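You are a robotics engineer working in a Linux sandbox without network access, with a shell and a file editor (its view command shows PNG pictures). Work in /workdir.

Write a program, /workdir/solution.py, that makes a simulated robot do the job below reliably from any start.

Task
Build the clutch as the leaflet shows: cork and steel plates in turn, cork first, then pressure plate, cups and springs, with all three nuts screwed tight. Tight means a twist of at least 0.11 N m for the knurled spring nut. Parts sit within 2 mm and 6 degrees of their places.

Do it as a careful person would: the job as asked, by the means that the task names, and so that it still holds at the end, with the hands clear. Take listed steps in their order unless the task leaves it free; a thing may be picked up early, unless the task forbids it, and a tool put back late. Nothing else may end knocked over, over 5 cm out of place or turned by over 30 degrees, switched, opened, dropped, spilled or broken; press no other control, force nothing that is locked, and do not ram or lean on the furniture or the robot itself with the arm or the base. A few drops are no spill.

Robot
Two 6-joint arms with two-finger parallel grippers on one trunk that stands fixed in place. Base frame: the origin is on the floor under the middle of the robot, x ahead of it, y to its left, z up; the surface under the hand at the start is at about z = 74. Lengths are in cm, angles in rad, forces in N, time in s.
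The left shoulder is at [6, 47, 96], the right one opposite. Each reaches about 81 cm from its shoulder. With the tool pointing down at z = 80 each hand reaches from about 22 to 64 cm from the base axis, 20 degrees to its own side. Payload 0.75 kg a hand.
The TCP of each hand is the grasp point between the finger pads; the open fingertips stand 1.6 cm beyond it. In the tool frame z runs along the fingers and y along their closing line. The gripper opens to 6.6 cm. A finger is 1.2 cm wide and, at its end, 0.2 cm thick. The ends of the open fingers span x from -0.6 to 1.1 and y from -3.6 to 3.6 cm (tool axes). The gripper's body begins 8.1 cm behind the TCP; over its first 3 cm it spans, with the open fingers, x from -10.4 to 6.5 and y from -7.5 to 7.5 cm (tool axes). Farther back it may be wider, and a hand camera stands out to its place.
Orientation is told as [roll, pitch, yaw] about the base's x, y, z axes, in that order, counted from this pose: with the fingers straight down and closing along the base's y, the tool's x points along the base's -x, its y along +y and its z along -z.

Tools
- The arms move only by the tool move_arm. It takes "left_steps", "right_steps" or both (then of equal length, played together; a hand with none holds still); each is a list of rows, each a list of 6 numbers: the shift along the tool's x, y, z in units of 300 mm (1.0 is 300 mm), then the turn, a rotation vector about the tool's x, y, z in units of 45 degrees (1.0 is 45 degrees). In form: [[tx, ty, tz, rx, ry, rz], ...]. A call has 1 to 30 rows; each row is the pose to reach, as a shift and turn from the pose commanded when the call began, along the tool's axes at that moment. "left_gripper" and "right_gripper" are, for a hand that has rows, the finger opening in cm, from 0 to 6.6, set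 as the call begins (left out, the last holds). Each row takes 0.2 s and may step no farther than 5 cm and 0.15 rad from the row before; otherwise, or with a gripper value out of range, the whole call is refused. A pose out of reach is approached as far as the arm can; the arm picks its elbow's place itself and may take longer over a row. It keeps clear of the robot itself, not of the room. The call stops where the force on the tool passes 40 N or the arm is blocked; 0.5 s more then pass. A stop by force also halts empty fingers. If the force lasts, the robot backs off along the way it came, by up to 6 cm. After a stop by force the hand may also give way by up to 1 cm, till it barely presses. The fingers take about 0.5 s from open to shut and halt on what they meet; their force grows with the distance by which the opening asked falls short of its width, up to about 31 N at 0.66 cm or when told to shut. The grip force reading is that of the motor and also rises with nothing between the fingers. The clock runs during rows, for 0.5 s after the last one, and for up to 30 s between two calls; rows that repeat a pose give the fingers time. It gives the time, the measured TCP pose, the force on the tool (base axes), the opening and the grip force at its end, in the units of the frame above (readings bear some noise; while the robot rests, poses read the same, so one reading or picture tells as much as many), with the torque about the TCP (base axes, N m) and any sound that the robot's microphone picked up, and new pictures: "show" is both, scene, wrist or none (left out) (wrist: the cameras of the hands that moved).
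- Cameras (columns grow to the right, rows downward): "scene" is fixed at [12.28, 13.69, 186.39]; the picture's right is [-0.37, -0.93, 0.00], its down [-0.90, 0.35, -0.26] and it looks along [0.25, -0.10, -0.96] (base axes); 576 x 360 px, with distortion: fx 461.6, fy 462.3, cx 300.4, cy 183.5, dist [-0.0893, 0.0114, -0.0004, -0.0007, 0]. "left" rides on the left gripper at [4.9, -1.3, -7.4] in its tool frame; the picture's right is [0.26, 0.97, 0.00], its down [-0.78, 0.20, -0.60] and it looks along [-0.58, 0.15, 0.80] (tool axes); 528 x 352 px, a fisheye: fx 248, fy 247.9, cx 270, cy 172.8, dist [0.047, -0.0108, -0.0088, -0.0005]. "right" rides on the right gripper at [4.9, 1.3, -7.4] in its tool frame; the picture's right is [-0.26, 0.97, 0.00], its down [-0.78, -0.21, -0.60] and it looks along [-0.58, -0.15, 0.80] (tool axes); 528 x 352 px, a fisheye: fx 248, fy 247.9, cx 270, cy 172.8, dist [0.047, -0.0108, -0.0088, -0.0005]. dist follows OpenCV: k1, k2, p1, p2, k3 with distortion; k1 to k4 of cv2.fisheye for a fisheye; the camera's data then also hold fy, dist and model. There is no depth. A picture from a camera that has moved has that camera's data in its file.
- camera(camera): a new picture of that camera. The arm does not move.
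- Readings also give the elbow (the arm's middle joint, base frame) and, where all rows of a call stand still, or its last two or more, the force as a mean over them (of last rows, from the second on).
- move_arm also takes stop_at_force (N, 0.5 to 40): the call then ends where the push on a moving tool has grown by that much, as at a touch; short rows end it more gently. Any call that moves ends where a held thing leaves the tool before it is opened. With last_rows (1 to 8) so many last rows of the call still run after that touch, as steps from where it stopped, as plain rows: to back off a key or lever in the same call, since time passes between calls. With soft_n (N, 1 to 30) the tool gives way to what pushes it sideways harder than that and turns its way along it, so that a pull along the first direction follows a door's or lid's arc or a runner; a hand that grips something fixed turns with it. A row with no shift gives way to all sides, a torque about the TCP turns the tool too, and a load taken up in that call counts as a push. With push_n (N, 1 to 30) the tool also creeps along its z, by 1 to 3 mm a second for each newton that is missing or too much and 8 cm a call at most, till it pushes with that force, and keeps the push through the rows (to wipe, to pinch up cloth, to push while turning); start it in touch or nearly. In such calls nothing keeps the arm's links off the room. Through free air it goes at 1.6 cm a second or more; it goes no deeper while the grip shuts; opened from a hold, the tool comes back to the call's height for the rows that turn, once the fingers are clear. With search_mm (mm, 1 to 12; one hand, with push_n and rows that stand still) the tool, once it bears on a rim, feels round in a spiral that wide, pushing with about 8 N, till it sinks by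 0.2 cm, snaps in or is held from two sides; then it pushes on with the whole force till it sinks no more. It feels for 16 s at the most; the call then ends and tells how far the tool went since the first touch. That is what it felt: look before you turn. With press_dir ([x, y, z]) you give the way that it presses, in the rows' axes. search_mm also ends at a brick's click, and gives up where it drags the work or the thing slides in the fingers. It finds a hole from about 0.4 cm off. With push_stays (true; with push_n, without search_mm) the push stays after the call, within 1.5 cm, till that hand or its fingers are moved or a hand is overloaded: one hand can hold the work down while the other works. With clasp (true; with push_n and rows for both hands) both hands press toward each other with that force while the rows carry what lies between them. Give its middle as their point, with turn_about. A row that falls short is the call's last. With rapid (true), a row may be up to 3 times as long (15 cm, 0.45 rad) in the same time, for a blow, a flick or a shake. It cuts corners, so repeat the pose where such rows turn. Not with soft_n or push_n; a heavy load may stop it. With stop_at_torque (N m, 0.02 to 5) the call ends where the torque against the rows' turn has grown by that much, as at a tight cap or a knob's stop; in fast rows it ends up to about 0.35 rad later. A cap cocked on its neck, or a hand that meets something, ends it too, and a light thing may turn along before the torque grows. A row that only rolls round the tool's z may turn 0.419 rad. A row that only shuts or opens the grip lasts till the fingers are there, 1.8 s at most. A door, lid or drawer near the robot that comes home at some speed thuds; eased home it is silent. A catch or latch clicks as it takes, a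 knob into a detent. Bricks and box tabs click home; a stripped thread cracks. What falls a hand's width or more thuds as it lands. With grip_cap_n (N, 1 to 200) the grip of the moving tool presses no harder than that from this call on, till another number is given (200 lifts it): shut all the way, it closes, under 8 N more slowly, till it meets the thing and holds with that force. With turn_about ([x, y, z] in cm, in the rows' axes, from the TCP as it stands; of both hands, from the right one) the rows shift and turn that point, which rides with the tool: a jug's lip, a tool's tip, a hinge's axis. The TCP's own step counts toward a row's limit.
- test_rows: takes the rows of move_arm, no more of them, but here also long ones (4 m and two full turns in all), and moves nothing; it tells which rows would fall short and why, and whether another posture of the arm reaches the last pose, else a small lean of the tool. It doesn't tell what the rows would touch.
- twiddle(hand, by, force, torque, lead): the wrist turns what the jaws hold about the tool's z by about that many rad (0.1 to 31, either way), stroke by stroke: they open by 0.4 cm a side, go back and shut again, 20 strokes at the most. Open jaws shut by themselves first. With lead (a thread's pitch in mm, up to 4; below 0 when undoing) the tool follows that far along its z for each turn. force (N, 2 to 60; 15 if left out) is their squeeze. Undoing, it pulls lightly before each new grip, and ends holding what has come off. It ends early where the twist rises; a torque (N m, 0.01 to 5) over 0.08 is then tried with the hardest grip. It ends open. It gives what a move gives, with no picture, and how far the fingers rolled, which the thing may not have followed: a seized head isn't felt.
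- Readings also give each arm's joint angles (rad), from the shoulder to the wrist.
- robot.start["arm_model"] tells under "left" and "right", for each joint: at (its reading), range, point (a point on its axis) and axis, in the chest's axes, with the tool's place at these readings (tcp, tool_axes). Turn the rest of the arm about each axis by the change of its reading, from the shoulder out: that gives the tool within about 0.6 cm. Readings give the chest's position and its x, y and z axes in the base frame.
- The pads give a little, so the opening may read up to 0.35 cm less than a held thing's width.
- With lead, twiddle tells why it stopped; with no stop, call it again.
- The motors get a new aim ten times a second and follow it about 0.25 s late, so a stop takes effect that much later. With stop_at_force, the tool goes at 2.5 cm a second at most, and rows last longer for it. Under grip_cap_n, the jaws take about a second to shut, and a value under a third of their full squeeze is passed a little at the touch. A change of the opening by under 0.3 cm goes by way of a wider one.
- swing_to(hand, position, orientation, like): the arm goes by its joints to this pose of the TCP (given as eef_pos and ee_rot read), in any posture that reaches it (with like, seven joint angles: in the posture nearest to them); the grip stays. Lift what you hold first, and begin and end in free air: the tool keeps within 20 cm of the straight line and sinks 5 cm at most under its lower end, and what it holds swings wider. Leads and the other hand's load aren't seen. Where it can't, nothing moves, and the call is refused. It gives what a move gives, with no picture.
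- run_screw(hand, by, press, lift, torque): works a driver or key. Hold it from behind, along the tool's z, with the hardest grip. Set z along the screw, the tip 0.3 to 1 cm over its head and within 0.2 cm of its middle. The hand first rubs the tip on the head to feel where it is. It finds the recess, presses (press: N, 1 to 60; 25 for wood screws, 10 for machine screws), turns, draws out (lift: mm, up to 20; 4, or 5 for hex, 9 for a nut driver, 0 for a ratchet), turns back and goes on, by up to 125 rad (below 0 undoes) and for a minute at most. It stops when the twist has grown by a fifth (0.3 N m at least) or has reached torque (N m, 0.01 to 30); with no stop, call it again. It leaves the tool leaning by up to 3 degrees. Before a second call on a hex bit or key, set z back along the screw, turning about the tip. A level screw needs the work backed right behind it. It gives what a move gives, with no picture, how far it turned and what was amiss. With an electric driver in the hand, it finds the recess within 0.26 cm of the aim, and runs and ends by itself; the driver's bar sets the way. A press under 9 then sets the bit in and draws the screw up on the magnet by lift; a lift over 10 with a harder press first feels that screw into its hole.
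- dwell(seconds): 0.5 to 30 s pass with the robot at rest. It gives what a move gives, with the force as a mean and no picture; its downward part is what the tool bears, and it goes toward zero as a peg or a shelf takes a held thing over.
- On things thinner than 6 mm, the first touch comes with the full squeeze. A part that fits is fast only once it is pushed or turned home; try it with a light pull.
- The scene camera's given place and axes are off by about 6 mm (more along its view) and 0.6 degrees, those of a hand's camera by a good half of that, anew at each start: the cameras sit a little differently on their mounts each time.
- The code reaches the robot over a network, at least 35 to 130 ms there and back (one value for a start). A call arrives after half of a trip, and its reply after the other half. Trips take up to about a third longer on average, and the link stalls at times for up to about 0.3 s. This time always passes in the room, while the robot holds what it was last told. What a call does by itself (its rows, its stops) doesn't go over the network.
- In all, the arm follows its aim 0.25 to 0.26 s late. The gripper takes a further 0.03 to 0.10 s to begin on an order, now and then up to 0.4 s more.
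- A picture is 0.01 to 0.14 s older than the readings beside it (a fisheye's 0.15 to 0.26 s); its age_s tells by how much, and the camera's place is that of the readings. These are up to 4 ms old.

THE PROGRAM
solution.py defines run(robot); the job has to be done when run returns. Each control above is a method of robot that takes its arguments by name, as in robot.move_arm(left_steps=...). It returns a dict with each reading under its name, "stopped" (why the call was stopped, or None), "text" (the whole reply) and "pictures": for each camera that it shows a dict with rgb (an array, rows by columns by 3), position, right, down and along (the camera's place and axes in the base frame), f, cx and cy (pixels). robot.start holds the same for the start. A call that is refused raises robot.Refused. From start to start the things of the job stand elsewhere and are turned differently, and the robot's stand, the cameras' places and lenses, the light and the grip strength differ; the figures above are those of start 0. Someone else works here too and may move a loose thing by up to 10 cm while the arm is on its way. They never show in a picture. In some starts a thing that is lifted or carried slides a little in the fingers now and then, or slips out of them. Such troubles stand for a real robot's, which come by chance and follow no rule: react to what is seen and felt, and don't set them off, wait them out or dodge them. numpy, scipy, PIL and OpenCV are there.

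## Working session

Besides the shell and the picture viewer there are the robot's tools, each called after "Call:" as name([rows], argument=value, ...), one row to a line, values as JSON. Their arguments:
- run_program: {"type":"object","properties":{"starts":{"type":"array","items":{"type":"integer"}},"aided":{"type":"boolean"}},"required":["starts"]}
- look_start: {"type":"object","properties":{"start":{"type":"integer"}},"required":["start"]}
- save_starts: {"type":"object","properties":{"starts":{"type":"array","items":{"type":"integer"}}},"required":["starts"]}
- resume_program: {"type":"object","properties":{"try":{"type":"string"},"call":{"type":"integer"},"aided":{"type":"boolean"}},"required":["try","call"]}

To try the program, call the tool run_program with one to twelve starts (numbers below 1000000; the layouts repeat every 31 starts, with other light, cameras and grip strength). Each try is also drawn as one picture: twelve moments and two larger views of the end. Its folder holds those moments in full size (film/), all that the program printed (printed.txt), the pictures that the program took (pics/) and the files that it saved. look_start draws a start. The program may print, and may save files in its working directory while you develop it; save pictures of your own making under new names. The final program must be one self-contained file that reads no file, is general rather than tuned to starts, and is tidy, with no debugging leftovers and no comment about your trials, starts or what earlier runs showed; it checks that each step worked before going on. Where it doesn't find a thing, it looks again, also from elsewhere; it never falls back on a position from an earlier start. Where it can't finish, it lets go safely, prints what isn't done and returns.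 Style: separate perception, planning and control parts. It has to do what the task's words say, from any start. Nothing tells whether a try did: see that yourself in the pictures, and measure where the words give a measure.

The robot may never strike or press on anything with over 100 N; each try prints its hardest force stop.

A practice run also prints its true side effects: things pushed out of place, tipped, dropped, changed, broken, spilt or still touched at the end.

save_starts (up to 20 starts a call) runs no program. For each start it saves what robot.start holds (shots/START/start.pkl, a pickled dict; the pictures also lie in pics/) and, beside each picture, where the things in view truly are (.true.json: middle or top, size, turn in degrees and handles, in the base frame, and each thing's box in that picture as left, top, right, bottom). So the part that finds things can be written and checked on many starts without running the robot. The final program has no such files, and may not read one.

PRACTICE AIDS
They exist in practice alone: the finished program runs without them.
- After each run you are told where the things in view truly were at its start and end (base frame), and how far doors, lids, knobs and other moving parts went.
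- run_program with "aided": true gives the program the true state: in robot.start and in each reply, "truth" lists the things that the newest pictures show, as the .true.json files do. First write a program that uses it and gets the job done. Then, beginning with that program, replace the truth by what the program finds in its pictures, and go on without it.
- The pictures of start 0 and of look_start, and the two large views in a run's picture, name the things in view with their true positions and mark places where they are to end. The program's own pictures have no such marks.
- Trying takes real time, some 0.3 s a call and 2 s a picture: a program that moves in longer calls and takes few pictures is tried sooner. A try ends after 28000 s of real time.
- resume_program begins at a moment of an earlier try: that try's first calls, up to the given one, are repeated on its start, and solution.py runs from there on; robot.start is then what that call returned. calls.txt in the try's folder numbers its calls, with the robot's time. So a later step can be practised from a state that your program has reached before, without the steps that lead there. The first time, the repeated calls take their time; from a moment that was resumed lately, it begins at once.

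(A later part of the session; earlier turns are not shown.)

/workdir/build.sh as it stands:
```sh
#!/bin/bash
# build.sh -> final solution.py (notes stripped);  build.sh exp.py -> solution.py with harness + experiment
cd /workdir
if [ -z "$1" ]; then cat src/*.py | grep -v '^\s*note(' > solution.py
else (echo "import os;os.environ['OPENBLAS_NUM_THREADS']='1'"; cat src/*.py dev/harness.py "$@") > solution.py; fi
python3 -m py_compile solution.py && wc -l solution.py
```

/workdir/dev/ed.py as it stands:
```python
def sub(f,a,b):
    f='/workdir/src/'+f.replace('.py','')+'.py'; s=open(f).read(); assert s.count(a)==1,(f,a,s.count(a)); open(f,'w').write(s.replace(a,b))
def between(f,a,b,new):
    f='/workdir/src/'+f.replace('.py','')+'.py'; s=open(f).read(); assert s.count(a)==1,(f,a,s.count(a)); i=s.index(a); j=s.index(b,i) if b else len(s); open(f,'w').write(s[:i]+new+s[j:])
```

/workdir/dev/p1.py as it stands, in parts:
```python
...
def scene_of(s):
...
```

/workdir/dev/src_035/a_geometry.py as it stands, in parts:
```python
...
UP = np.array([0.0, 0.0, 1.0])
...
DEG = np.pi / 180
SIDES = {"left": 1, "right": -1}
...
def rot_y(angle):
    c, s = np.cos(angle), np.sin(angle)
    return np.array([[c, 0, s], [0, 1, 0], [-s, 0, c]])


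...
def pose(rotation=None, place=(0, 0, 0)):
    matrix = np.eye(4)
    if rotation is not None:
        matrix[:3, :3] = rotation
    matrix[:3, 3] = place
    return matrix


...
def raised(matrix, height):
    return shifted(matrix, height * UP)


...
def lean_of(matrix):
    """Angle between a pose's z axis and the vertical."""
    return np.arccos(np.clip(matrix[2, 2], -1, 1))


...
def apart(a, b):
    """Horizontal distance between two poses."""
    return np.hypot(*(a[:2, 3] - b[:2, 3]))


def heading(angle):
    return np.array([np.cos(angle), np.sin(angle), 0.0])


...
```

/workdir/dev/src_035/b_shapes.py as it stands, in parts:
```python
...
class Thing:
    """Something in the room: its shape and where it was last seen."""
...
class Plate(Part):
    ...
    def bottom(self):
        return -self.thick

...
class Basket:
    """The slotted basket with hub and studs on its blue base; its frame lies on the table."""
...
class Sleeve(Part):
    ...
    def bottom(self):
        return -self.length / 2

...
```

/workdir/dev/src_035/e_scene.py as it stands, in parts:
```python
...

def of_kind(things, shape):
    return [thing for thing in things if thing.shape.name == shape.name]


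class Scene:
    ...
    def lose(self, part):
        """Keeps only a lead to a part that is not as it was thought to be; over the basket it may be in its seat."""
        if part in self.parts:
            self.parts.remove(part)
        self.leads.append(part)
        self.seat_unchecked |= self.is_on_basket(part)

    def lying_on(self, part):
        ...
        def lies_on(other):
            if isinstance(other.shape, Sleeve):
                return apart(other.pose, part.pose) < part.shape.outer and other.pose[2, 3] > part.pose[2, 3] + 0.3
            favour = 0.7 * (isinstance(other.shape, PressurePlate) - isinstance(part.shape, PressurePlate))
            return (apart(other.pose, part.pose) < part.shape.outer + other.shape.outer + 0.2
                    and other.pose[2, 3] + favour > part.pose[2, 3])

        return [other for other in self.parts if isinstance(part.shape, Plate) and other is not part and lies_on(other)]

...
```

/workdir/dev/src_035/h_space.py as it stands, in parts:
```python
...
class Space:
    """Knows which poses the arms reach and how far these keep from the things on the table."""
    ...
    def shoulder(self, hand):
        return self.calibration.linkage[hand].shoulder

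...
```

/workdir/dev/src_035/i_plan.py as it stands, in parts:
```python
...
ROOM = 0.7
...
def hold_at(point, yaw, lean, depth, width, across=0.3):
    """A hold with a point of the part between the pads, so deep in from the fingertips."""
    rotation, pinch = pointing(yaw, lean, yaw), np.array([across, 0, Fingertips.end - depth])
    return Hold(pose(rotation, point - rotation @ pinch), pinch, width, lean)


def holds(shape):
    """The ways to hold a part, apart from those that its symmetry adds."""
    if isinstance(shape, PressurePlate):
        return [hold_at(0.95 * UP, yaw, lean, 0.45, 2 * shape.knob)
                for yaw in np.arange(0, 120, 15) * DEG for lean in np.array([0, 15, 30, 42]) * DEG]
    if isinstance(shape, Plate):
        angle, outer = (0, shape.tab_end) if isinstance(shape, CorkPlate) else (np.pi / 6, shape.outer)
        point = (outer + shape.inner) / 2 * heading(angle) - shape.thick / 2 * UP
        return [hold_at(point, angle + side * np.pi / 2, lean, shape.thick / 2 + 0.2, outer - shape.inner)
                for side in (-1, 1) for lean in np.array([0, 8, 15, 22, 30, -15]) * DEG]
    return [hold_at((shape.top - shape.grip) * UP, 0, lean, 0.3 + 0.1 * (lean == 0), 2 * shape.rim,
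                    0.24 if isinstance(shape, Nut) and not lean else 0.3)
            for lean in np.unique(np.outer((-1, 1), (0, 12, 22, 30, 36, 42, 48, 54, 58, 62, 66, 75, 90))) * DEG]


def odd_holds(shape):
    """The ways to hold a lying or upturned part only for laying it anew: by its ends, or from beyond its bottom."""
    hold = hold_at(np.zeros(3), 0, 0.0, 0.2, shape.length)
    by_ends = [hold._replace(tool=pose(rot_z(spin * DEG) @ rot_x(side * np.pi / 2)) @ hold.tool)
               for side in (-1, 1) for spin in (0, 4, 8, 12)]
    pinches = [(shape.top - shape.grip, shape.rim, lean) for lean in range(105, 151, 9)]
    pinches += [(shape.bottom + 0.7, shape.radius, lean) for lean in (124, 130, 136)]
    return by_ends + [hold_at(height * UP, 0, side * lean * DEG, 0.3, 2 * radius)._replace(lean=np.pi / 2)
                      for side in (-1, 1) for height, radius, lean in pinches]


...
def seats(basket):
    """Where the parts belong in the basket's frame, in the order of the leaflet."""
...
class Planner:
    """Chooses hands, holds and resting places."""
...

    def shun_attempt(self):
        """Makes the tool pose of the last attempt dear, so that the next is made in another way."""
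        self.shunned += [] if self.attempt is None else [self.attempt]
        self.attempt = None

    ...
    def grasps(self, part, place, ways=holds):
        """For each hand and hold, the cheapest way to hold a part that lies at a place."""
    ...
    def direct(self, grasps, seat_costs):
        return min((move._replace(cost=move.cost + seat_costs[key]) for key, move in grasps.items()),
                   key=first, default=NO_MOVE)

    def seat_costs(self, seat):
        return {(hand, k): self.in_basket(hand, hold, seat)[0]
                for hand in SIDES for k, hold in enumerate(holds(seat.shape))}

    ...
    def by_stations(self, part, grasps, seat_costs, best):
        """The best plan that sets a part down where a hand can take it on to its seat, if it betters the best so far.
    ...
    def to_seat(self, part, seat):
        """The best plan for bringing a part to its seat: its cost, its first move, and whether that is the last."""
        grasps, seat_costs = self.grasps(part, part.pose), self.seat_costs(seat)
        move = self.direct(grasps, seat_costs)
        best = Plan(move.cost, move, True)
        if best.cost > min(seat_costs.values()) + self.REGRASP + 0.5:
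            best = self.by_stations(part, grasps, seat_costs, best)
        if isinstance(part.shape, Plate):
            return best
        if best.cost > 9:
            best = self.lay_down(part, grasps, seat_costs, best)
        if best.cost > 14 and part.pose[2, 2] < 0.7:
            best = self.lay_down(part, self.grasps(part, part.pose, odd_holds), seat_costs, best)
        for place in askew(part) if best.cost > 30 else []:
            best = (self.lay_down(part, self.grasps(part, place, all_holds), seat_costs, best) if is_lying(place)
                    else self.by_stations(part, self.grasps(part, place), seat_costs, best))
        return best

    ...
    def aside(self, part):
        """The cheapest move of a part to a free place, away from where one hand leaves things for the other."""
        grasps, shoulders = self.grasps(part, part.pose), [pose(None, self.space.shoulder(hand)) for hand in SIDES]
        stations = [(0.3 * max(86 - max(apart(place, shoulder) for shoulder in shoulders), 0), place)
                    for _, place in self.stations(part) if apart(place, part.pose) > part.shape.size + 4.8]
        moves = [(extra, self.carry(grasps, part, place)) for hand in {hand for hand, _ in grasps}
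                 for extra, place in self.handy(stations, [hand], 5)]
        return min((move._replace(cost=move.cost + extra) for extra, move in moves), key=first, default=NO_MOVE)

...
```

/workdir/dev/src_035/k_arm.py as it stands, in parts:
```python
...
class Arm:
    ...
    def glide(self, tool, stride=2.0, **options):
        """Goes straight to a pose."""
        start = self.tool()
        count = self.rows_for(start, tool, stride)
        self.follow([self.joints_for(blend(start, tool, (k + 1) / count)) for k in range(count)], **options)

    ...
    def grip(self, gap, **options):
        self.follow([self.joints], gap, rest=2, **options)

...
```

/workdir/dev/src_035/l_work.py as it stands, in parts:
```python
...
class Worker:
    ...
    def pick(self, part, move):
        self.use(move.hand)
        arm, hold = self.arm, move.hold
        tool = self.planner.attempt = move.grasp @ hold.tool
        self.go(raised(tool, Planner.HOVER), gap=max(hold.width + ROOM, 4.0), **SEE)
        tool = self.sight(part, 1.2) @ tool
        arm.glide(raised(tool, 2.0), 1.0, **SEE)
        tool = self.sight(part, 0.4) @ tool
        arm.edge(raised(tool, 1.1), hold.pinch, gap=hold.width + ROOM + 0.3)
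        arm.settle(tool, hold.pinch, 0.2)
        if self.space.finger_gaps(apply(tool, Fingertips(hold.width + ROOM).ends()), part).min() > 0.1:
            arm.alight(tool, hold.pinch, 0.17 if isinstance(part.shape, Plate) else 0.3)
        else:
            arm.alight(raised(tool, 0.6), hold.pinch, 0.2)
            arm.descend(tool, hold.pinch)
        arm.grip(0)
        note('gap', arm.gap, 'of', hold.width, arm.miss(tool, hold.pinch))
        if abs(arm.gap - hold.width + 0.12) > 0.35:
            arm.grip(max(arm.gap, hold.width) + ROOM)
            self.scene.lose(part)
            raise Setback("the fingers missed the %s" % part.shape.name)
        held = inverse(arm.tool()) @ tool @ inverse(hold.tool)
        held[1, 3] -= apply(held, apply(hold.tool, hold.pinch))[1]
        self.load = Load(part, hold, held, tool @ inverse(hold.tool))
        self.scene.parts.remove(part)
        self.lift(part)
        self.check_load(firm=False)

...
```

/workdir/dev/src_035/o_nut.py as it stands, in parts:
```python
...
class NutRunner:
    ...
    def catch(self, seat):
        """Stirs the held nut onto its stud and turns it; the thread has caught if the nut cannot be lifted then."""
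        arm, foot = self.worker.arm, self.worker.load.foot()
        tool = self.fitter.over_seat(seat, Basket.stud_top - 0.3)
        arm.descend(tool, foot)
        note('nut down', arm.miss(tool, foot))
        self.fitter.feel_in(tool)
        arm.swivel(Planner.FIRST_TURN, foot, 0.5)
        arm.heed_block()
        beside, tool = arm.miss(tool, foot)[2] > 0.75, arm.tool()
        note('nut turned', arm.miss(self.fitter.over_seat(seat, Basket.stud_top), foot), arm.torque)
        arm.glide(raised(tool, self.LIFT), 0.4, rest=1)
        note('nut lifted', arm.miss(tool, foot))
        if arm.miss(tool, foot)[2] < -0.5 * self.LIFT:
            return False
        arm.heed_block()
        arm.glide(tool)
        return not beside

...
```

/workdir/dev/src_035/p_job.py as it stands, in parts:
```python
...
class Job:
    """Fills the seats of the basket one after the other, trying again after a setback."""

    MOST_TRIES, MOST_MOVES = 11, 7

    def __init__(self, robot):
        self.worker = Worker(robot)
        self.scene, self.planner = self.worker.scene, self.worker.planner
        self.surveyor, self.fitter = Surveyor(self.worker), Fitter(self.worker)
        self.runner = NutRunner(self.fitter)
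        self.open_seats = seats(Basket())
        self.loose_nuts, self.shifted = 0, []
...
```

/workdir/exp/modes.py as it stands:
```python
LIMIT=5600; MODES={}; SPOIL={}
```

```bash
cd /workdir && sed -n 205,420p src/b_shapes.py; cat dev/p1.py; cat dev/lib.py | head -80
```

```text
class Part:
    """What the loose parts share: they are round and reach from `bottom` to `top` along their z."""

    let_go = 0.5

    def hides(self, points, eye):
        """Whether the part lies between each point and the eye."""
        hidden = np.zeros(len(points), bool)
        for height in np.linspace(self.bottom, self.top, 2 + int((self.top - self.bottom) / 0.5)):
            between = (height - points[:, 2]) * np.sign(eye[2] - height) > 0.08
            hidden |= between & (self.distance(sight_at(points, eye, height)) < 0.08)
        return hidden

    def hulls(self):
        return [self.extent()]

    def extent(self):
        """Points round the part's widest."""
        return np.concatenate([arc(self.size - 0.3, height, 12)[0] for height in (self.bottom, self.top)])


class Plate(Part):
    """What the plates share; a plate's frame lies on its top.

    `side` tells on whose tray a kind is laid out, `redness` is the range of that tone on its top, and
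    `least_share` is how much of its top must show that tone in the basket.
    """

    size, top, reversible, drop, close_look = 5.7, 0.0, False, 0.1, 20
    most_hang, touch_radius, least_share = 0.35, 4.3, 0.4

    @property
    def bottom(self):
        return -self.thick

    def outline(self):
        return joined([arc(self.inner, 0, 60), arc(self.outer, 0, 80)])

    def face(self):
        """Points on the top of the ring that all plates have."""
        return np.concatenate([arc(radius, 0, 72)[0] for radius in (4.1, 4.4, 4.7)])

    def distance(self, points):
        return np.maximum(cylinder_distance(points, self.outer, -self.thick, 0),
                          self.inner - np.hypot(points[:, 0], points[:, 1]))


class CorkPlate(Plate):
    """A ring with six outer tabs and eighteen cork pads."""

    name, side, symmetry, redness = "cork plate", "left", 6, (0.2, 0.85)
    inner, outer, thick = 3.75, 5.08, 0.3
    tab_end, tab_half_width = 5.56, 0.585
    pad_inner, pad_outer, pad_half_angle = 3.76, 5.04, 8 * DEG

    def edges(self, eye):
        half, inside, outside = self.pad_half_angle, self.pad_inner, self.pad_outer
        pad = [arc(outside, 0, 4, -half, half), arc(inside, 0, 3, -half, half)]
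        pad += [line((inside + 0.1) * heading(a), (outside - 0.1) * heading(a), 3) for a in (-half, half)]
        width, level = self.tab_half_width, -0.08
        tab = [arc(self.tab_end, level, 5, -0.08, 0.08)]
        tab += [line((outside + 0.1, y, level), (self.tab_end - 0.1, y, level), 2) for y in (-width, width)]
        return everything(joined([repeated(pad, 18), repeated(tab, 6)]))


class SteelPlate(Plate):
    """A ring with six inner teeth."""

    name, side, symmetry, redness, let_go = "steel plate", "right", 6, (-0.4, 0.2), 0.7
    inner, outer, thick, least_share = 3.61, 4.955, 0.2, 0.88
    tooth_end, tooth_half_width = 3.31, 0.4

    def edges(self, eye):
        width = self.tooth_half_width
        sector = [arc(self.inner, 0, 14, 0.16, np.pi / 3 - 0.16), arc(self.tooth_end, 0, 5, -0.09, 0.09),
                  arc(self.outer, 0, 22, 0, np.pi / 3)]
        sector += [line((self.tooth_end + 0.05, y, 0), (self.inner - 0.08, y, 0), 3) for y in (-width, width)]
        return everything(repeated(sector, 6))


class PressurePlate(Plate):
    """A red disc with three holes and a knob."""

    name, side, symmetry, redness, most_hang = "pressure plate", "right", 3, (0.85, 3.0), 0.5
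    inner, outer, thick = 1.0, 5.1, 0.38
    hole, hole_circle, knob, top = 0.84, 2.11, 0.6, 1.2

    def holes(self):
        return np.array([self.hole_circle * heading(k * 2 * np.pi / 3) for k in range(3)])

    def outline(self):
        return arc(self.outer, 0, 90)

    def distance(self, points):
        off_holes = np.linalg.norm(points[:, None, :2] - self.holes()[:, :2], axis=2).min(axis=1)
        return np.minimum(np.maximum(cylinder_distance(points, self.outer, -self.thick, 0), self.hole - off_holes),
                          cylinder_distance(points, self.knob, 0, self.top))

    def edges(self, eye):
        holes = repeated([arc(self.hole, 0, 24, centre=(self.hole_circle, 0))], 3)
        points, tangents = joined([arc(self.outer, 0, 90), holes])
        rim = np.arange(len(points)) < 90
        outward = np.c_[tangents[:, 1], -tangents[:, 0]] * np.where(rim, 1, -1)[:, None]
        side_shows = np.sum(outward * (eye - points)[:, :2], axis=1) > 0
        points[side_shows, 2] = -self.thick
        seen = np.ones(len(points), bool)
        for height in (0.4, 0.8, self.top):
            seen &= np.hypot(*sight_at(points, eye, height)[:, :2].T) > self.knob + 0.1
        return points, tangents, seen


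class Basket:
    """The slotted basket with hub and studs on its blue base; its frame lies on the table."""

    name, symmetry, size = "clutch basket", 1, 12.0
    base_x, base_y, base_top = 7.6, 6.8, 1.5
    gear, floor = 6.4, 4.2
    wall_inner, wall_outer, wall_top, wall_shoulder = 5.21, 5.6, 6.73, 6.6
    slot_half_width, slot_mouth = 0.66, 0.95
    hub_inner, hub_outer, hub_top = 3.03, 3.3, 5.95
    stud, stud_circle, stud_top, first_stud = 0.25, 2.11, 8.6, np.pi / 2

    def __init__(self):
        self.mounted = []

    @property
    def level(self):
        """The height of the plates put in so far."""
        return max([self.floor] + [part.pose[2, 3] for part in self.mounted if isinstance(part.shape, Plate)])

    def studs(self):
        return np.array([self.stud_circle * heading(self.first_stud + k * 2 * np.pi / 3)[:2] for k in range(3)])

    def outline(self):
        return joined([arc(self.wall_outer, 0, 60), arc(self.wall_inner, 0, 40)])

    def hulls(self):
        base = itertools.product((-self.base_x, self.base_x), (-self.base_y, self.base_y), (0, self.base_top))
        return [np.array(list(base)), np.concatenate([arc(radius, height, 12)[0] for radius, height in (
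            (self.gear + 0.2, 2), (self.wall_outer + 0.2, self.wall_top), (self.stud_circle + 0.5, self.stud_top))])]

    def off_slot(self, points):
        """How far points lie from the middle of the nearest slot."""
        angle = wrap(np.arctan2(points[..., 1], points[..., 0]), np.pi / 3)
        return np.abs(np.hypot(points[..., 0], points[..., 1]) * np.sin(angle))

    def foot_distance(self, points):
        base = box_distance(points, (-self.base_x, -self.base_y, 0), (self.base_x, self.base_y, self.base_top))
        return np.minimum(base, cylinder_distance(points, self.gear + 0.2, 0, self.floor))

    def distance(self, points):
        """A rough distance, for a hand that passes by."""
        return np.minimum.reduce([self.foot_distance(points),
                                  cylinder_distance(points, self.wall_outer, 0, self.wall_top),
                                  cylinder_distance(points, self.stud_circle + 0.8, 0, self.stud_top + 0.5)])

    def close_distance(self, points, but=None):
        """The distance for fingers that reach in; `but` leaves out one stud with what is on it."""
        radius = np.hypot(points[:, 0], points[:, 1])
        wall = np.maximum.reduce([cylinder_distance(points, self.wall_outer, 0, self.wall_top),
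                                  self.wall_inner - radius, self.slot_half_width + 0.1 - self.off_slot(points)])
        hub = np.maximum(cylinder_distance(points, self.hub_outer, 0, self.hub_top), self.hub_inner - radius)
        others = [centre for k, centre in enumerate(self.studs()) if k != but]
        studs = [cylinder_distance(points - (*centre, 0), self.stud, 0, self.stud_top) for centre in others]
        parts = [part.shape.distance(apply(inverse(part.pose), points)) for part in self.mounted
                 if but is None or np.hypot(*(part.pose[:2, 3] - self.studs()[but])) > 1]
        return np.minimum.reduce([wall, hub, self.foot_distance(points)] + studs + parts)

    def stud_edges(self, eye, lowest):
        pieces = []
        for centre in self.studs():
            pieces += [flanks(eye, self.stud, lowest, self.stud_top - 0.2, 8, centre),
                       arc(self.stud, self.stud_top, 8, centre=centre)]
        return joined(pieces)

    def wall_edges(self):
        mouth, half = self.slot_mouth / self.wall_outer + 0.02, self.slot_half_width
        sector = [arc(self.wall_outer, self.wall_top, 20, mouth, np.pi / 3 - mouth),
                  arc(self.wall_inner, self.wall_shoulder, 8, mouth, np.pi / 3 - mouth)]
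        for radius, y in itertools.product((self.wall_inner, self.wall_outer), (-half, half)):
            x = np.sqrt(radius ** 2 - y ** 2)
            sector.append(line((x, y, self.floor + 0.1), (x, y, self.wall_shoulder - 0.1), 6))
        return repeated(sector, 6)

    def solid(self, points):
        radius, height = np.hypot(points[..., 0], points[..., 1]), points[..., 2]
        top = np.interp(radius, (self.wall_inner, self.wall_outer), (self.wall_shoulder, self.wall_top))
        wall = ((radius > self.wall_inner + 0.02) & (radius < self.wall_outer - 0.02)
                & (height < top - 0.02) & (self.off_slot(points) > self.slot_half_width + 0.02))
        hub = (radius > self.hub_inner + 0.02) & (radius < self.hub_outer - 0.02) & (height < self.hub_top - 0.02)
        pack = (radius < self.wall_inner) & (height < self.level - 0.1)
        return wall | hub | pack | ((radius < self.gear) & (height < self.floor - 0.1))

    def hides(self, points, eye):
        sight = (eye - points) / np.maximum(eye[2] - points[:, 2:], 1.0)
        rises = np.linspace(0.2, 2.45, 22) ** 2
        hidden = self.solid(points[:, None] + rises[None, :, None] * sight[:, None]).any(axis=1)
        return hidden | screened(self.mounted[7:], np.eye(4), points, eye)

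    def edges(self, eye):
        points, tangents = joined([
            rectangle((-self.base_x, -self.base_y), (self.base_x, self.base_y), self.base_top, 24),
            self.wall_edges(), self.stud_edges(eye, 6.0),
            arc(self.hub_inner, self.hub_top, 60), arc(self.hub_outer, self.hub_top, 60)])
        return points, tangents, ~self.hides(points, eye)


class Sleeve(Part):
    """What cups, springs and nuts share: a round body with a bore; its frame lies at its middle.

    profile() gives the barrels (radius, low, high) that make the body and the circles (radius, height)
    that show on its outside; `tint` is the range of its redness and yellowness.
    """

from lib import *
from tr import truth
import time
def scene_of(s):
    S=pickle.load(open('/workdir/shots/%d/start.pkl'%s,'rb'));sc=Scene(S);T=truth(s);cal=sc.calibration
    for h in SIDES:
        assert sc.spot_tray(Shot(h,cal.linkage[h].joints(read_tool(S,h)),S[h+'_finger_gap'],S['pictures'][h]))
    C=np.array([t['centre'] for t in T if t['name']=='cork plate']).mean(0);tl=sc.trays['left'].pose
    d=np.r_[C[:2]-tl[:2,3],0]
    for t in sc.trays.values(): t.pose=shifted(t.pose,d)
    for h in SIDES: cal.errors[h][:9]*=0
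    sc.leaflet=Thing(Leaflet(),sc.middle()@flat_pose(18.5,0,0))
    for t in T:
        if 'basket' in t['name']: sc.basket=Thing(Basket(),flat_pose(*t['centre'][:2],TABLE,t['yaw']*DEG));continue
        sh=KIND[t['name']]();z=t['foot_top_z']
        if isinstance(sh,Plate): P=flat_pose(*t['centre'][:2],(z[0]+sh.thick if t['tilt']<3 else t['centre'][2]-.4),(t['yaw']+{CorkPlate:0,SteelPlate:30,PressurePlate:-30}[type(sh)])*DEG)
        elif t['tilt']>45: P=flat_pose(*t['centre'][:2],sc.support(np.array(t['centre'])),t['yaw']*DEG)@sh.rests()[2]
        else: P=flat_pose(*t['centre'])
        sc.parts.append(Thing(sh,P))

    return sc
def sim(s):
    sc=scene_of(s);pl=Planner(sc,Space(sc));out=[];t0=time.process_time()
    for seat in seats(Basket()):
        o=''
        if isinstance(seat.shape,Plate) and os.environ.get('SMALL'):
            sc.parts.remove(of_kind(sc.parts,seat.shape)[0]) if of_kind(sc.parts,seat.shape) else 0;sc.basket.shape.mounted.append(Thing(seat.shape,seat.pose));continue
        for k in range(6):
            known=of_kind(sc.parts,seat.shape)
            if not known: break
            if isinstance(seat.shape,SteelPlate):
                for lid in of_kind(sc.parts,PressurePlate):
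                    if any(lid in sc.lying_on(p) for p in known): m=pl.aside(lid);o+='A(%.1f %s)'%(m.cost,m.place[:3,3].round(0));lid.pose=m.place
            free=[p for p in known if not sc.lying_on(p)]
            if not free:
                lid=sc.lying_on(known[0])[0];m=pl.aside(lid);o+='A(%.1f)'%m.cost
                if m.hand is None: sc.parts.remove(known[0]);break
                lid.pose=m.place;continue
            plan,part=min([(pl.to_seat(p,seat),p) for p in free],key=lambda o:o[0].cost)
            if not np.isfinite(plan.cost) and o.count('D')<3:
                b=pl.in_the_way(part,seat)
                if b: m=pl.aside(b);o+='W(%s %.1f)'%(b.shape.name,m.cost);b.pose=m.place;continue
                d=pl.making_room(part)
                if d is not None:
                    h,T,d=d;sc.basket_dragged=sc.basket_dragged+d;o+='D%s%s%.0f'%(d[:2].round(1),h[0],180-lean_of(T)/DEG);sc.basket.pose=shifted(sc.basket.pose,d);continue
            if not np.isfinite(plan.cost): o+='NONE%s'%part.pose[:3,3].round(0);sc.parts.remove(part);break
            o+='%s%s%.0f:%.1f'%('~' if is_lying(part.pose) else '',plan.move.hand[0],plan.move.hold.lean/DEG,plan.cost)
            if plan.last: sc.parts.remove(part);break
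            o+='>' if plan.move.place[2,3]>76.4 or isinstance(seat.shape,Sleeve) else '_>';part.pose=plan.move.place
        sc.basket.shape.mounted.append(Thing(seat.shape,seat.pose))
        if isinstance(seat.shape,Nut):
            h=pl.nut_hand(seat);o+=' [%s %.0f/%.0f %.1f]'%(h[0],180-lean_of(pl.nut_grip(h,seat))/DEG,180-lean_of(pl.nut_grip(h,seat,.65))/DEG,pl.nut_stroke(h,seat))
        out.append(seat.shape.name.split()[0 if isinstance(seat.shape,Plate) else -1][:2]+' '+o)
    print(s,sc.basket.pose[:2,3],'cpu %.0f'%(time.process_time()-t0),' | '.join(out),flush=True)
if __name__=='__main__':
    for s in sys.argv[1:]: sim(int(s))
import os,glob,pickle,json,sys
os.environ['OPENBLAS_NUM_THREADS']='1'
for f in sorted(glob.glob('/workdir/src/*.py')): exec(compile(open(f).read(),f,'exec'))
from mont import load,grid,save,up
np.set_printoptions(suppress=True,linewidth=200,precision=2)
def read_cam(d):
    u,_,v=np.linalg.svd(np.c_[d['right'],d['down'],d['along']]);return pose(u@v,d['position'])
def overlay(pic,items,k=3,crop=None,mask=False,gamma=1):
    im=(255*(np.clip(pic.colour,0,255)/255)**gamma).astype(np.uint8)
    if mask: im[pic.free==0]=im[pic.free==0]//2+np.array([0,0,100],np.uint8)
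    im=up(im,k).copy();U=[]
    for it,col in zip(items,[(0,255,0),(255,0,255),(0,255,255),(255,255,0)]*9):
        P,D,s=it[0].edges(pic.eye_in(it[1]));u=pic.project(apply(it[1],P[s]));u=u[pic.shows(u)];U.append(u)
        for a in u: cv2.circle(im,tuple(int(v) for v in ((a+.5)*k-.5)*4),3,col,-1,cv2.LINE_AA,2)
    if crop:
        u=np.concatenate(U);c=((u.min(0)+u.max(0))/2 if len(u) else np.array([264,100]))
        x0=int(np.clip(c[0]-crop[0]/2,0,528-crop[0]));y0=int(np.clip(c[1]-crop[1]/2,0,352-crop[1]))
        im=im[y0*k:(y0+crop[1])*k,x0*k:(x0+crop[0])*k]
    return np.ascontiguousarray(im)
def label(im,t):
    cv2.putText(im,t,(3,14),0,.5,(0,0,0),3);cv2.putText(im,t,(3,14),0,.5,(255,255,0),1);return im
def shape_bundle(views,names,prior,spreads=(2,1.5,1,1,.8,.7,.7),sig=.3):
    """views: [pic, shape, guess, pose]; tunes class attributes"""
    cls=type(views[0][1]);x0=np.array([getattr(cls,n) for n in names],float)
    for sp in spreads:
        H=np.eye(len(names))/sig**2;x=np.array([getattr(cls,n) for n in names],float);b=H@(x0-x)
        for v in views:
            pic,sh,g,T=v;f=fit_shape(pic,sh,g,prior,(sp,),T);v[3]=T=f.pose
            eye=pic.eye_in(T);P,D,s=sh.edges(eye);s=s&pic.shows(pic.project(apply(T,P)))
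            if s.sum()<8: continue
            m,w,J,_=edge_offsets(pic,T,P[s],D[s],sp);S=[];w=w*.15
            for n in names:
                a=getattr(cls,n);setattr(cls,n,a+1e-4);S.append(np.sum(J[:,:3]*(sh.edges(eye)[0]-P)[s],1)/1e-4);setattr(cls,n,a)
            S=np.array(S).T;A=np.linalg.inv(J.T*w@J+prior);C=S.T*w@J
            H+=S.T*w@S-C@A@C.T;b+=S.T*w@m-C@A@(J.T*w@m+prior@step_between(T,g))
        for n,v in zip(names,x+np.linalg.solve(H,b)): setattr(cls,n,float(v))
    print(', '.join('%s %.3f(%.3f)'%(n,getattr(cls,n),e) for n,e in zip(names,np.sqrt(np.diag(np.linalg.inv(H))))))
def start_pic(S,h):
    d=S['pictures'][h];pic=Picture(d,read_cam(d));f=None
    for hull in Fingertips(S[h+'_finger_gap']).hulls(): pic.hide(apply(f.pose,hull))
    return pic
def read_log(path):
    L=[]
    with open(glob.glob('/workdir/runs/%s/log.pkl'%path)[0],'rb') as f:
        while True:
            try: L.append(pickle.load(f))
            except EOFError: return L
def shots_of(L,cal):
    return [Shot(h,cal.linkage[h].joints(read_tool(r,h)),r[h+'_finger_gap'],r['pictures'][h]) for n,kw,r in L if isinstance(r,dict) for h in SIDES if h in r.get('pictures',{})]
def standing(p): return flat_pose(p[0,3],p[1,3],TABLE,yaw_of(p))
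def calibrate(L,most=40):
    S=L[0][2];cal=Calibration(S);SH=shots_of(L,cal);tr={};B=None
    for sh in SH[:2]:
        side=SIDES[sh.hand];cal.learn_mount(sh);pic=cal.picture(sh);f=find_tray(pic,Tray(side),np.array([48,10+32*side,74.]),22)
        tr[sh.hand]=Thing(Tray(side),standing(f.pose));cal.record(sh,pic,tr[sh.hand],f)
    cal.solve(4)
    for k,sh in enumerate(SH[2:most]):
        pic=cal.picture(sh)
        for t in tr.values():
            if pic.shows(pic.project(apply(t.pose,t.shape.edges(None)[0]))).mean()<.35: continue
            f=nearby_fit(pic,t.shape,t.pose,doubt(1,1,2,2))
            if merit(f)<.6: f=max(f,find_tray(pic,t.shape,t.pose[:3,3],5),key=merit)
            if merit(f)>.55: cal.record(sh,pic,t,f)
        cal.solve(2)
    return cal,SH,tr
def all_truth(L):
    things=[]
    for n,kw,r in L:
        for t in (r.get('truth',[]) if isinstance(r,dict) else []):
            things=[o for o in things if np.linalg.norm(np.array(o['centre'])-t['centre'])>.6 or o['name']!=t['name']]+[t]
    return things
KIND={'cork plate':CorkPlate,'steel plate':SteelPlate,'pressure plate':PressurePlate,'spring cup':Cup,'clutch spring':Spring,'knurled spring nut':Nut}
class _U(pickle.Unpickler):
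    def persistent_load(s,i): return None
    def find_class(s,m,n):
        if m=='<run_path>': return globals().get(n) or type(n,(),{})
        return super().find_class(m,n)
def state(run,n): return _U(open(glob.glob('/workdir/runs/%s*/state_%d.pkl'%(run,n))[0],'rb')).load()[1]
def survey_data(run):
    p=sorted(glob.glob('/workdir/runs/%s/state_*.pkl'%run),key=lambda p:int(p.split('_')[-1][:-4]))[0]
```

```bash
cd /workdir/dev && cat > e46.py <<'EOF'
from ed import *
sub('e_scene','''            favour = 0.7 * (isinstance(other.shape, PressurePlate) - isinstance(part.shape, PressurePlate))
            return (apart(other.pose, part.pose) < part.shape.outer + other.shape.outer + 0.2
                    and other.pose[2, 3] + favour > part.pose[2, 3])
''','''            favour = 0.7 * (isinstance(other.shape, PressurePlate) - isinstance(part.shape, PressurePlate))
            overlap = (other.pose[:3, 3] + part.pose[:3, 3]) / 2
            return (apart(other.pose, part.pose) < part.shape.outer + other.shape.outer + 0.2
                    and height_at(other.pose, overlap) + favour > height_at(part.pose, overlap))
''')
sub('e_scene','''def of_kind(things, shape):
''','''def height_at(place, point):
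    """The height of a plate's top face over a point."""
    return point[2] + (place[:3, 3] - point) @ place[:3, 2] / place[2, 2]


def of_kind(things, shape):
''')
between('i_plan','def holds(shape):','''    return [hold_at((shape.top - shape.grip) * UP, 0, lean,''','''def knob_holds(shape, leans):
    return [hold_at(0.95 * UP, yaw * DEG, lean * DEG, 0.45, 2 * shape.knob)
            for yaw in range(0, 120, 15) for lean in leans]


def ring_holds(shape, leans):
    angle, outer = (0, shape.tab_end) if isinstance(shape, CorkPlate) else (np.pi / 6, shape.outer)
    point = (outer + shape.inner) / 2 * heading(angle) - shape.thick / 2 * UP
    return [hold_at(point, angle + side * np.pi / 2, lean * DEG, shape.thick / 2 + 0.2, outer - shape.inner)
            for side in (-1, 1) for lean in leans]


def holds(shape):
    """The ways to hold a part, apart from those that its symmetry adds."""
    if isinstance(shape, PressurePlate):
        return knob_holds(shape, (0, 15, 30, 42))
    if isinstance(shape, Plate):
        return ring_holds(shape, (0, 8, 15, 22, 30, -15))
''')
sub('i_plan','''    """The ways to hold a lying or upturned part only for laying it anew: by its ends, or from beyond its bottom."""
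''','''    """The ways to hold a part only for laying it anew.

    A far plate is held with the hand leaning far; a lying or upturned part by its ends, or from beyond its bottom.
    """
    if isinstance(shape, PressurePlate):
        return knob_holds(shape, (48, 54, 60))
    if isinstance(shape, Plate):
        return ring_holds(shape, (38, 46, 54))
''')
sub('i_plan','''        grasps, seat_costs = self.grasps(part, part.pose), self.seat_costs(seat)
        move = self.direct(grasps, seat_costs)
''','''        grasps, seat_costs = self.grasps(part, part.pose), self.seat_costs(seat)
        move = self.direct(grasps, seat_costs)
''')
sub('i_plan','''        if isinstance(part.shape, Plate):
            return best
        if best.cost > 9:
''','''        if isinstance(part.shape, Plate):
            if best.cost > 14:
                best = self.by_stations(part, self.grasps(part, part.pose, odd_holds), seat_costs, best)
            return best
        if best.cost > 9:
''')
sub('i_plan','''        grasps, shoulders = self.grasps(part, part.pose), [pose(None, self.space.shoulder(hand)) for hand in SIDES]
''','''        grasps = self.grasps(part, part.pose) or self.grasps(part, part.pose, odd_holds)
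        shoulders = [pose(None, self.space.shoulder(hand)) for hand in SIDES]
''')
sub('i_plan','''    def shun_attempt(self):
        """Makes the tool pose of the last attempt dear, so that the next is made in another way."""
        self.shunned += [] if self.attempt is None else [self.attempt]
''','''    def shun_attempt(self, cost=1):
        """Makes the tool pose of the last attempt dear, so that the next is made in another way."""
        self.shunned += [] if self.attempt is None else [self.attempt] * cost
''')
sub('l_work','''            arm.grip(max(arm.gap, hold.width) + ROOM)
            self.scene.lose(part)
''','''            arm.grip(max(arm.gap, hold.width) + ROOM)
            self.planner.shun_attempt(3)
            self.scene.lose(part)
''')
sub('o_nut','''        arm.glide(raised(tool, self.LIFT), 0.4, rest=1)
''','''        try:
            arm.glide(raised(tool, self.LIFT), 0.4, rest=1)
        except Slip:  # The thread holds the nut faster than the fingers did.
            return True
''')
sub('p_job','MOST_TRIES, MOST_MOVES = 11, 7','MOST_TRIES, MOST_MOVES = 14, 7')
EOF
python3 e46.py && cat > p7.py <<'EOF'
from p1 import *
def trial(s,shape,n,P):
    sc=scene_of(s);pl=Planner(sc,Space(sc));S=seats(Basket())
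    for seat in S[:n]:
        sc.parts.remove(of_kind(sc.parts,seat.shape)[0]);sc.basket.shape.mounted.append(Thing(seat.shape,seat.pose))
    if shape is not PressurePlate: sc.parts.remove(of_kind(sc.parts,PressurePlate)[0])
    part=of_kind(sc.parts,shape)[0];part.pose=P;o=''
    for k in range(4):
        plan=pl.to_seat(part,S[n])
        if not np.isfinite(plan.cost): o+=' NONE (%d odd grasps)'%len(pl.grasps(part,part.pose,odd_holds));break
        o+=' %s%.0f:%.1f'%(plan.move.hand[0],plan.move.hold.lean/DEG,plan.cost)
        if plan.last: break
        part.pose=plan.move.place;o+='>%s'%part.pose[:3,3].round(0)
    print(shape.name,P[:3,3],'lean %.0f'%(lean_of(P)/DEG),o,flush=True)
for shape,n in((PressurePlate,7),(SteelPlate,5)):
  for x,y,z,t in[(67.4,-17,75.75,19.5),(68.5,-12,75.0,13),(73.5,-17,74,0),(73.5,-30,74,0),(67.4,-8,75.75,19.5)]:
    trial(14,shape,n,pose(rot_y(t*DEG),(x,y,z+shape.thick)))
EOF
python3 p7.py; cat ../src/h_space.py | head -90
```

```text
pressure plate [ 67.4  -17.    76.13] lean 19  r48:3.8>[44. -4. 77.] l15:1.1
pressure plate [ 68.5  -12.    75.38] lean 13  r54:3.9>[44. -4. 77.] l15:1.1
pressure plate [ 73.5  -17.    74.38] lean 0  NONE (0 odd grasps)
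pressure plate [ 73.5  -30.    74.38] lean 0  r42:3.7>[44. -4. 77.] l15:1.1
pressure plate [67.4  -8.   76.13] lean 19  r60:4.2>[44. -4. 77.] l15:1.1
steel plate [ 67.4  -17.    75.95] lean 19  r46:4.2>[44. -4. 76.] l15:1.2
steel plate [ 68.5 -12.   75.2] lean 13  r54:4.6>[44. -4. 76.] l15:1.2
steel plate [ 73.5 -17.   74.2] lean 0  NONE (0 odd grasps)
steel plate [ 73.5 -30.   74.2] lean 0  r30:8.2>[44. -4. 76.] l15:1.2
steel plate [67.4  -8.   75.95] lean 19  NONE (0 odd grasps)
# --------------------------------------------------------------------------
# Planning: where a hand can be, and how it gets there
# --------------------------------------------------------------------------

def lattice(low, high, spacing):
    """Points on the faces of a box."""
    axes = [np.linspace(a, b, 2 + int((b - a) / spacing)) for a, b in zip(low, high)]
    points = np.array(list(itertools.product(*axes)))
    return points[box_distance(points, low, high) > -1e-6]


HAND_BODY = np.concatenate([
    lattice((-2.9, -7.5, -11), (2.9, 7.5, -8), 3), lattice((-2.9, -3.4, -7.5), (2.9, 3.4, -5.2), 3),
    lattice((3.8, -2.9, -9), (6.6, 2.9, -6.2), 2.5),
    lattice((-10.5, -2.3, -15), (-5.5, 2.3, -10), 3), lattice((-3.5, -3.5, -23), (3.5, 3.5, -12), 5)])


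def finger_points(gap):
    """Points on both fingers, in the tool's frame."""
    shape, points = Fingertips(gap), []
    for side, rise in itertools.product((-1, 1), (0, 0.3, 0.7, 1.1, 1.5, 2, 2.6, 3.3, 4, 5, 6.5)):
        corners = shape.corners(side, rise)
        points += list(np.linspace(corners[::2], corners[1::2], 5))
    return np.concatenate(points)


def pointing(yaw, lean=0.0, toward=0.0):
    """A tool's rotation: its camera looks along yaw, and its fingers lean off the vertical toward a heading."""
    return rot_z(toward) @ rot_y(-lean) @ rot_z(yaw - toward) @ DOWNWARD


class Space:
    """Knows which poses the arms reach and how far these keep from the things on the table."""

    LOW = np.array([-2.0, -1.2, 0.2, -1.9, 0.17, -2.8])
    HIGH = np.array([2.0, 1.412, 2.75, 1.9, 2.12, 2.8])
    STAND_CORNERS = np.array([(18.3, 79.5), (13.0, 84.5)])

    def __init__(self, scene):
        self.scene, self.calibration = scene, scene.calibration

    def shoulder(self, hand):
        return self.calibration.linkage[hand].shoulder

    def bearing(self, hand, point):
        offset = point - self.shoulder(hand)
        return np.arctan2(offset[1], offset[0])

    def strain(self, hand, tool):
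        """How awkward a pose is for an arm; infinite where it is out of reach."""
        joints = self.calibration.joints(hand, tool)
        room = np.minimum(joints - self.LOW, self.HIGH - joints)
        if room.min() < 0:
            return np.inf
        stretch = np.interp(joints[2], (0.2, 0.3, 0.45), (2.5, 0.9, 0))
        return np.sum(np.maximum(0.3 - room, 0)) + stretch + 0.08 * joints[3] ** 2 + 0.03 * joints[5] ** 2

    def gaps(self, points, ignore=(), enough=3.0):
        """The distance from each point to the robot's stand, the table and the things on it, as far as it matters."""
        stand = (points[:, None, ::2] - self.STAND_CORNERS).max(axis=2).min(axis=1)
        gaps = np.minimum(np.minimum(points[:, 2] - TABLE, stand), enough)
        for thing in self.scene.things():
            if thing not in ignore:
                near = np.linalg.norm(points - thing.pose[:3, 3], axis=1) < thing.shape.size + enough
                if near.any():
                    gaps[near] = np.minimum(gaps[near], thing.shape.distance(apply(inverse(thing.pose), points[near])))
        return gaps

    def finger_gaps(self, points, part):
        """The room for the points of fingers that take a part, which may lie in the basket."""
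        basket = self.scene.basket
        if not self.scene.is_on_basket(part):
            return self.gaps(points, [part], 1.0)
        return np.minimum(self.gaps(points, [part, basket], 1.0),
                          basket.shape.close_distance(apply(inverse(basket.pose), points)))

    def clearance(self, points, ignore=()):
        return self.gaps(points, ignore).min()

    def view(self, hand, target, distance, spin, slant, facing):
        """The cost and pose of a free hand that sees a target at about this wrist turn and slant to its face."""
        bearing, points = self.bearing(hand, target), np.r_[HAND_BODY, finger_points(6.6)]
        eye, sight = self.calibration.lens(hand)[:3, 3], unit(np.array([-0.33, 0.09 * SIDES[hand], 1.0]))
        options = []
        for lean, twist, back in itertools.product(np.arange(-14, 56, 7) * DEG, np.arange(-4, 5) * 0.65, (0, 4, 8)):
            rotation = pointing(bearing + spin + twist, lean, bearing)
            tool = pose(rotation, target - rotation @ (eye + (distance + back) * sight))
            angle = np.arccos(np.clip(-facing @ rotation @ sight, -1, 1))
            amiss = abs(angle - slant) + 0.3 * min(abs(twist), 1) + 0.05 * back
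            options.append((self.strain(hand, tool) + amiss, tool))
```

```bash
cd /workdir && ./build.sh && python3 dev/lint.py | tail -3 && ./build.sh exp/f2.py
```

```text
3282 solution.py
unused arg edges eye 495
undefined set()
lines 3283 >120: 0 max 120
3455 solution.py
```

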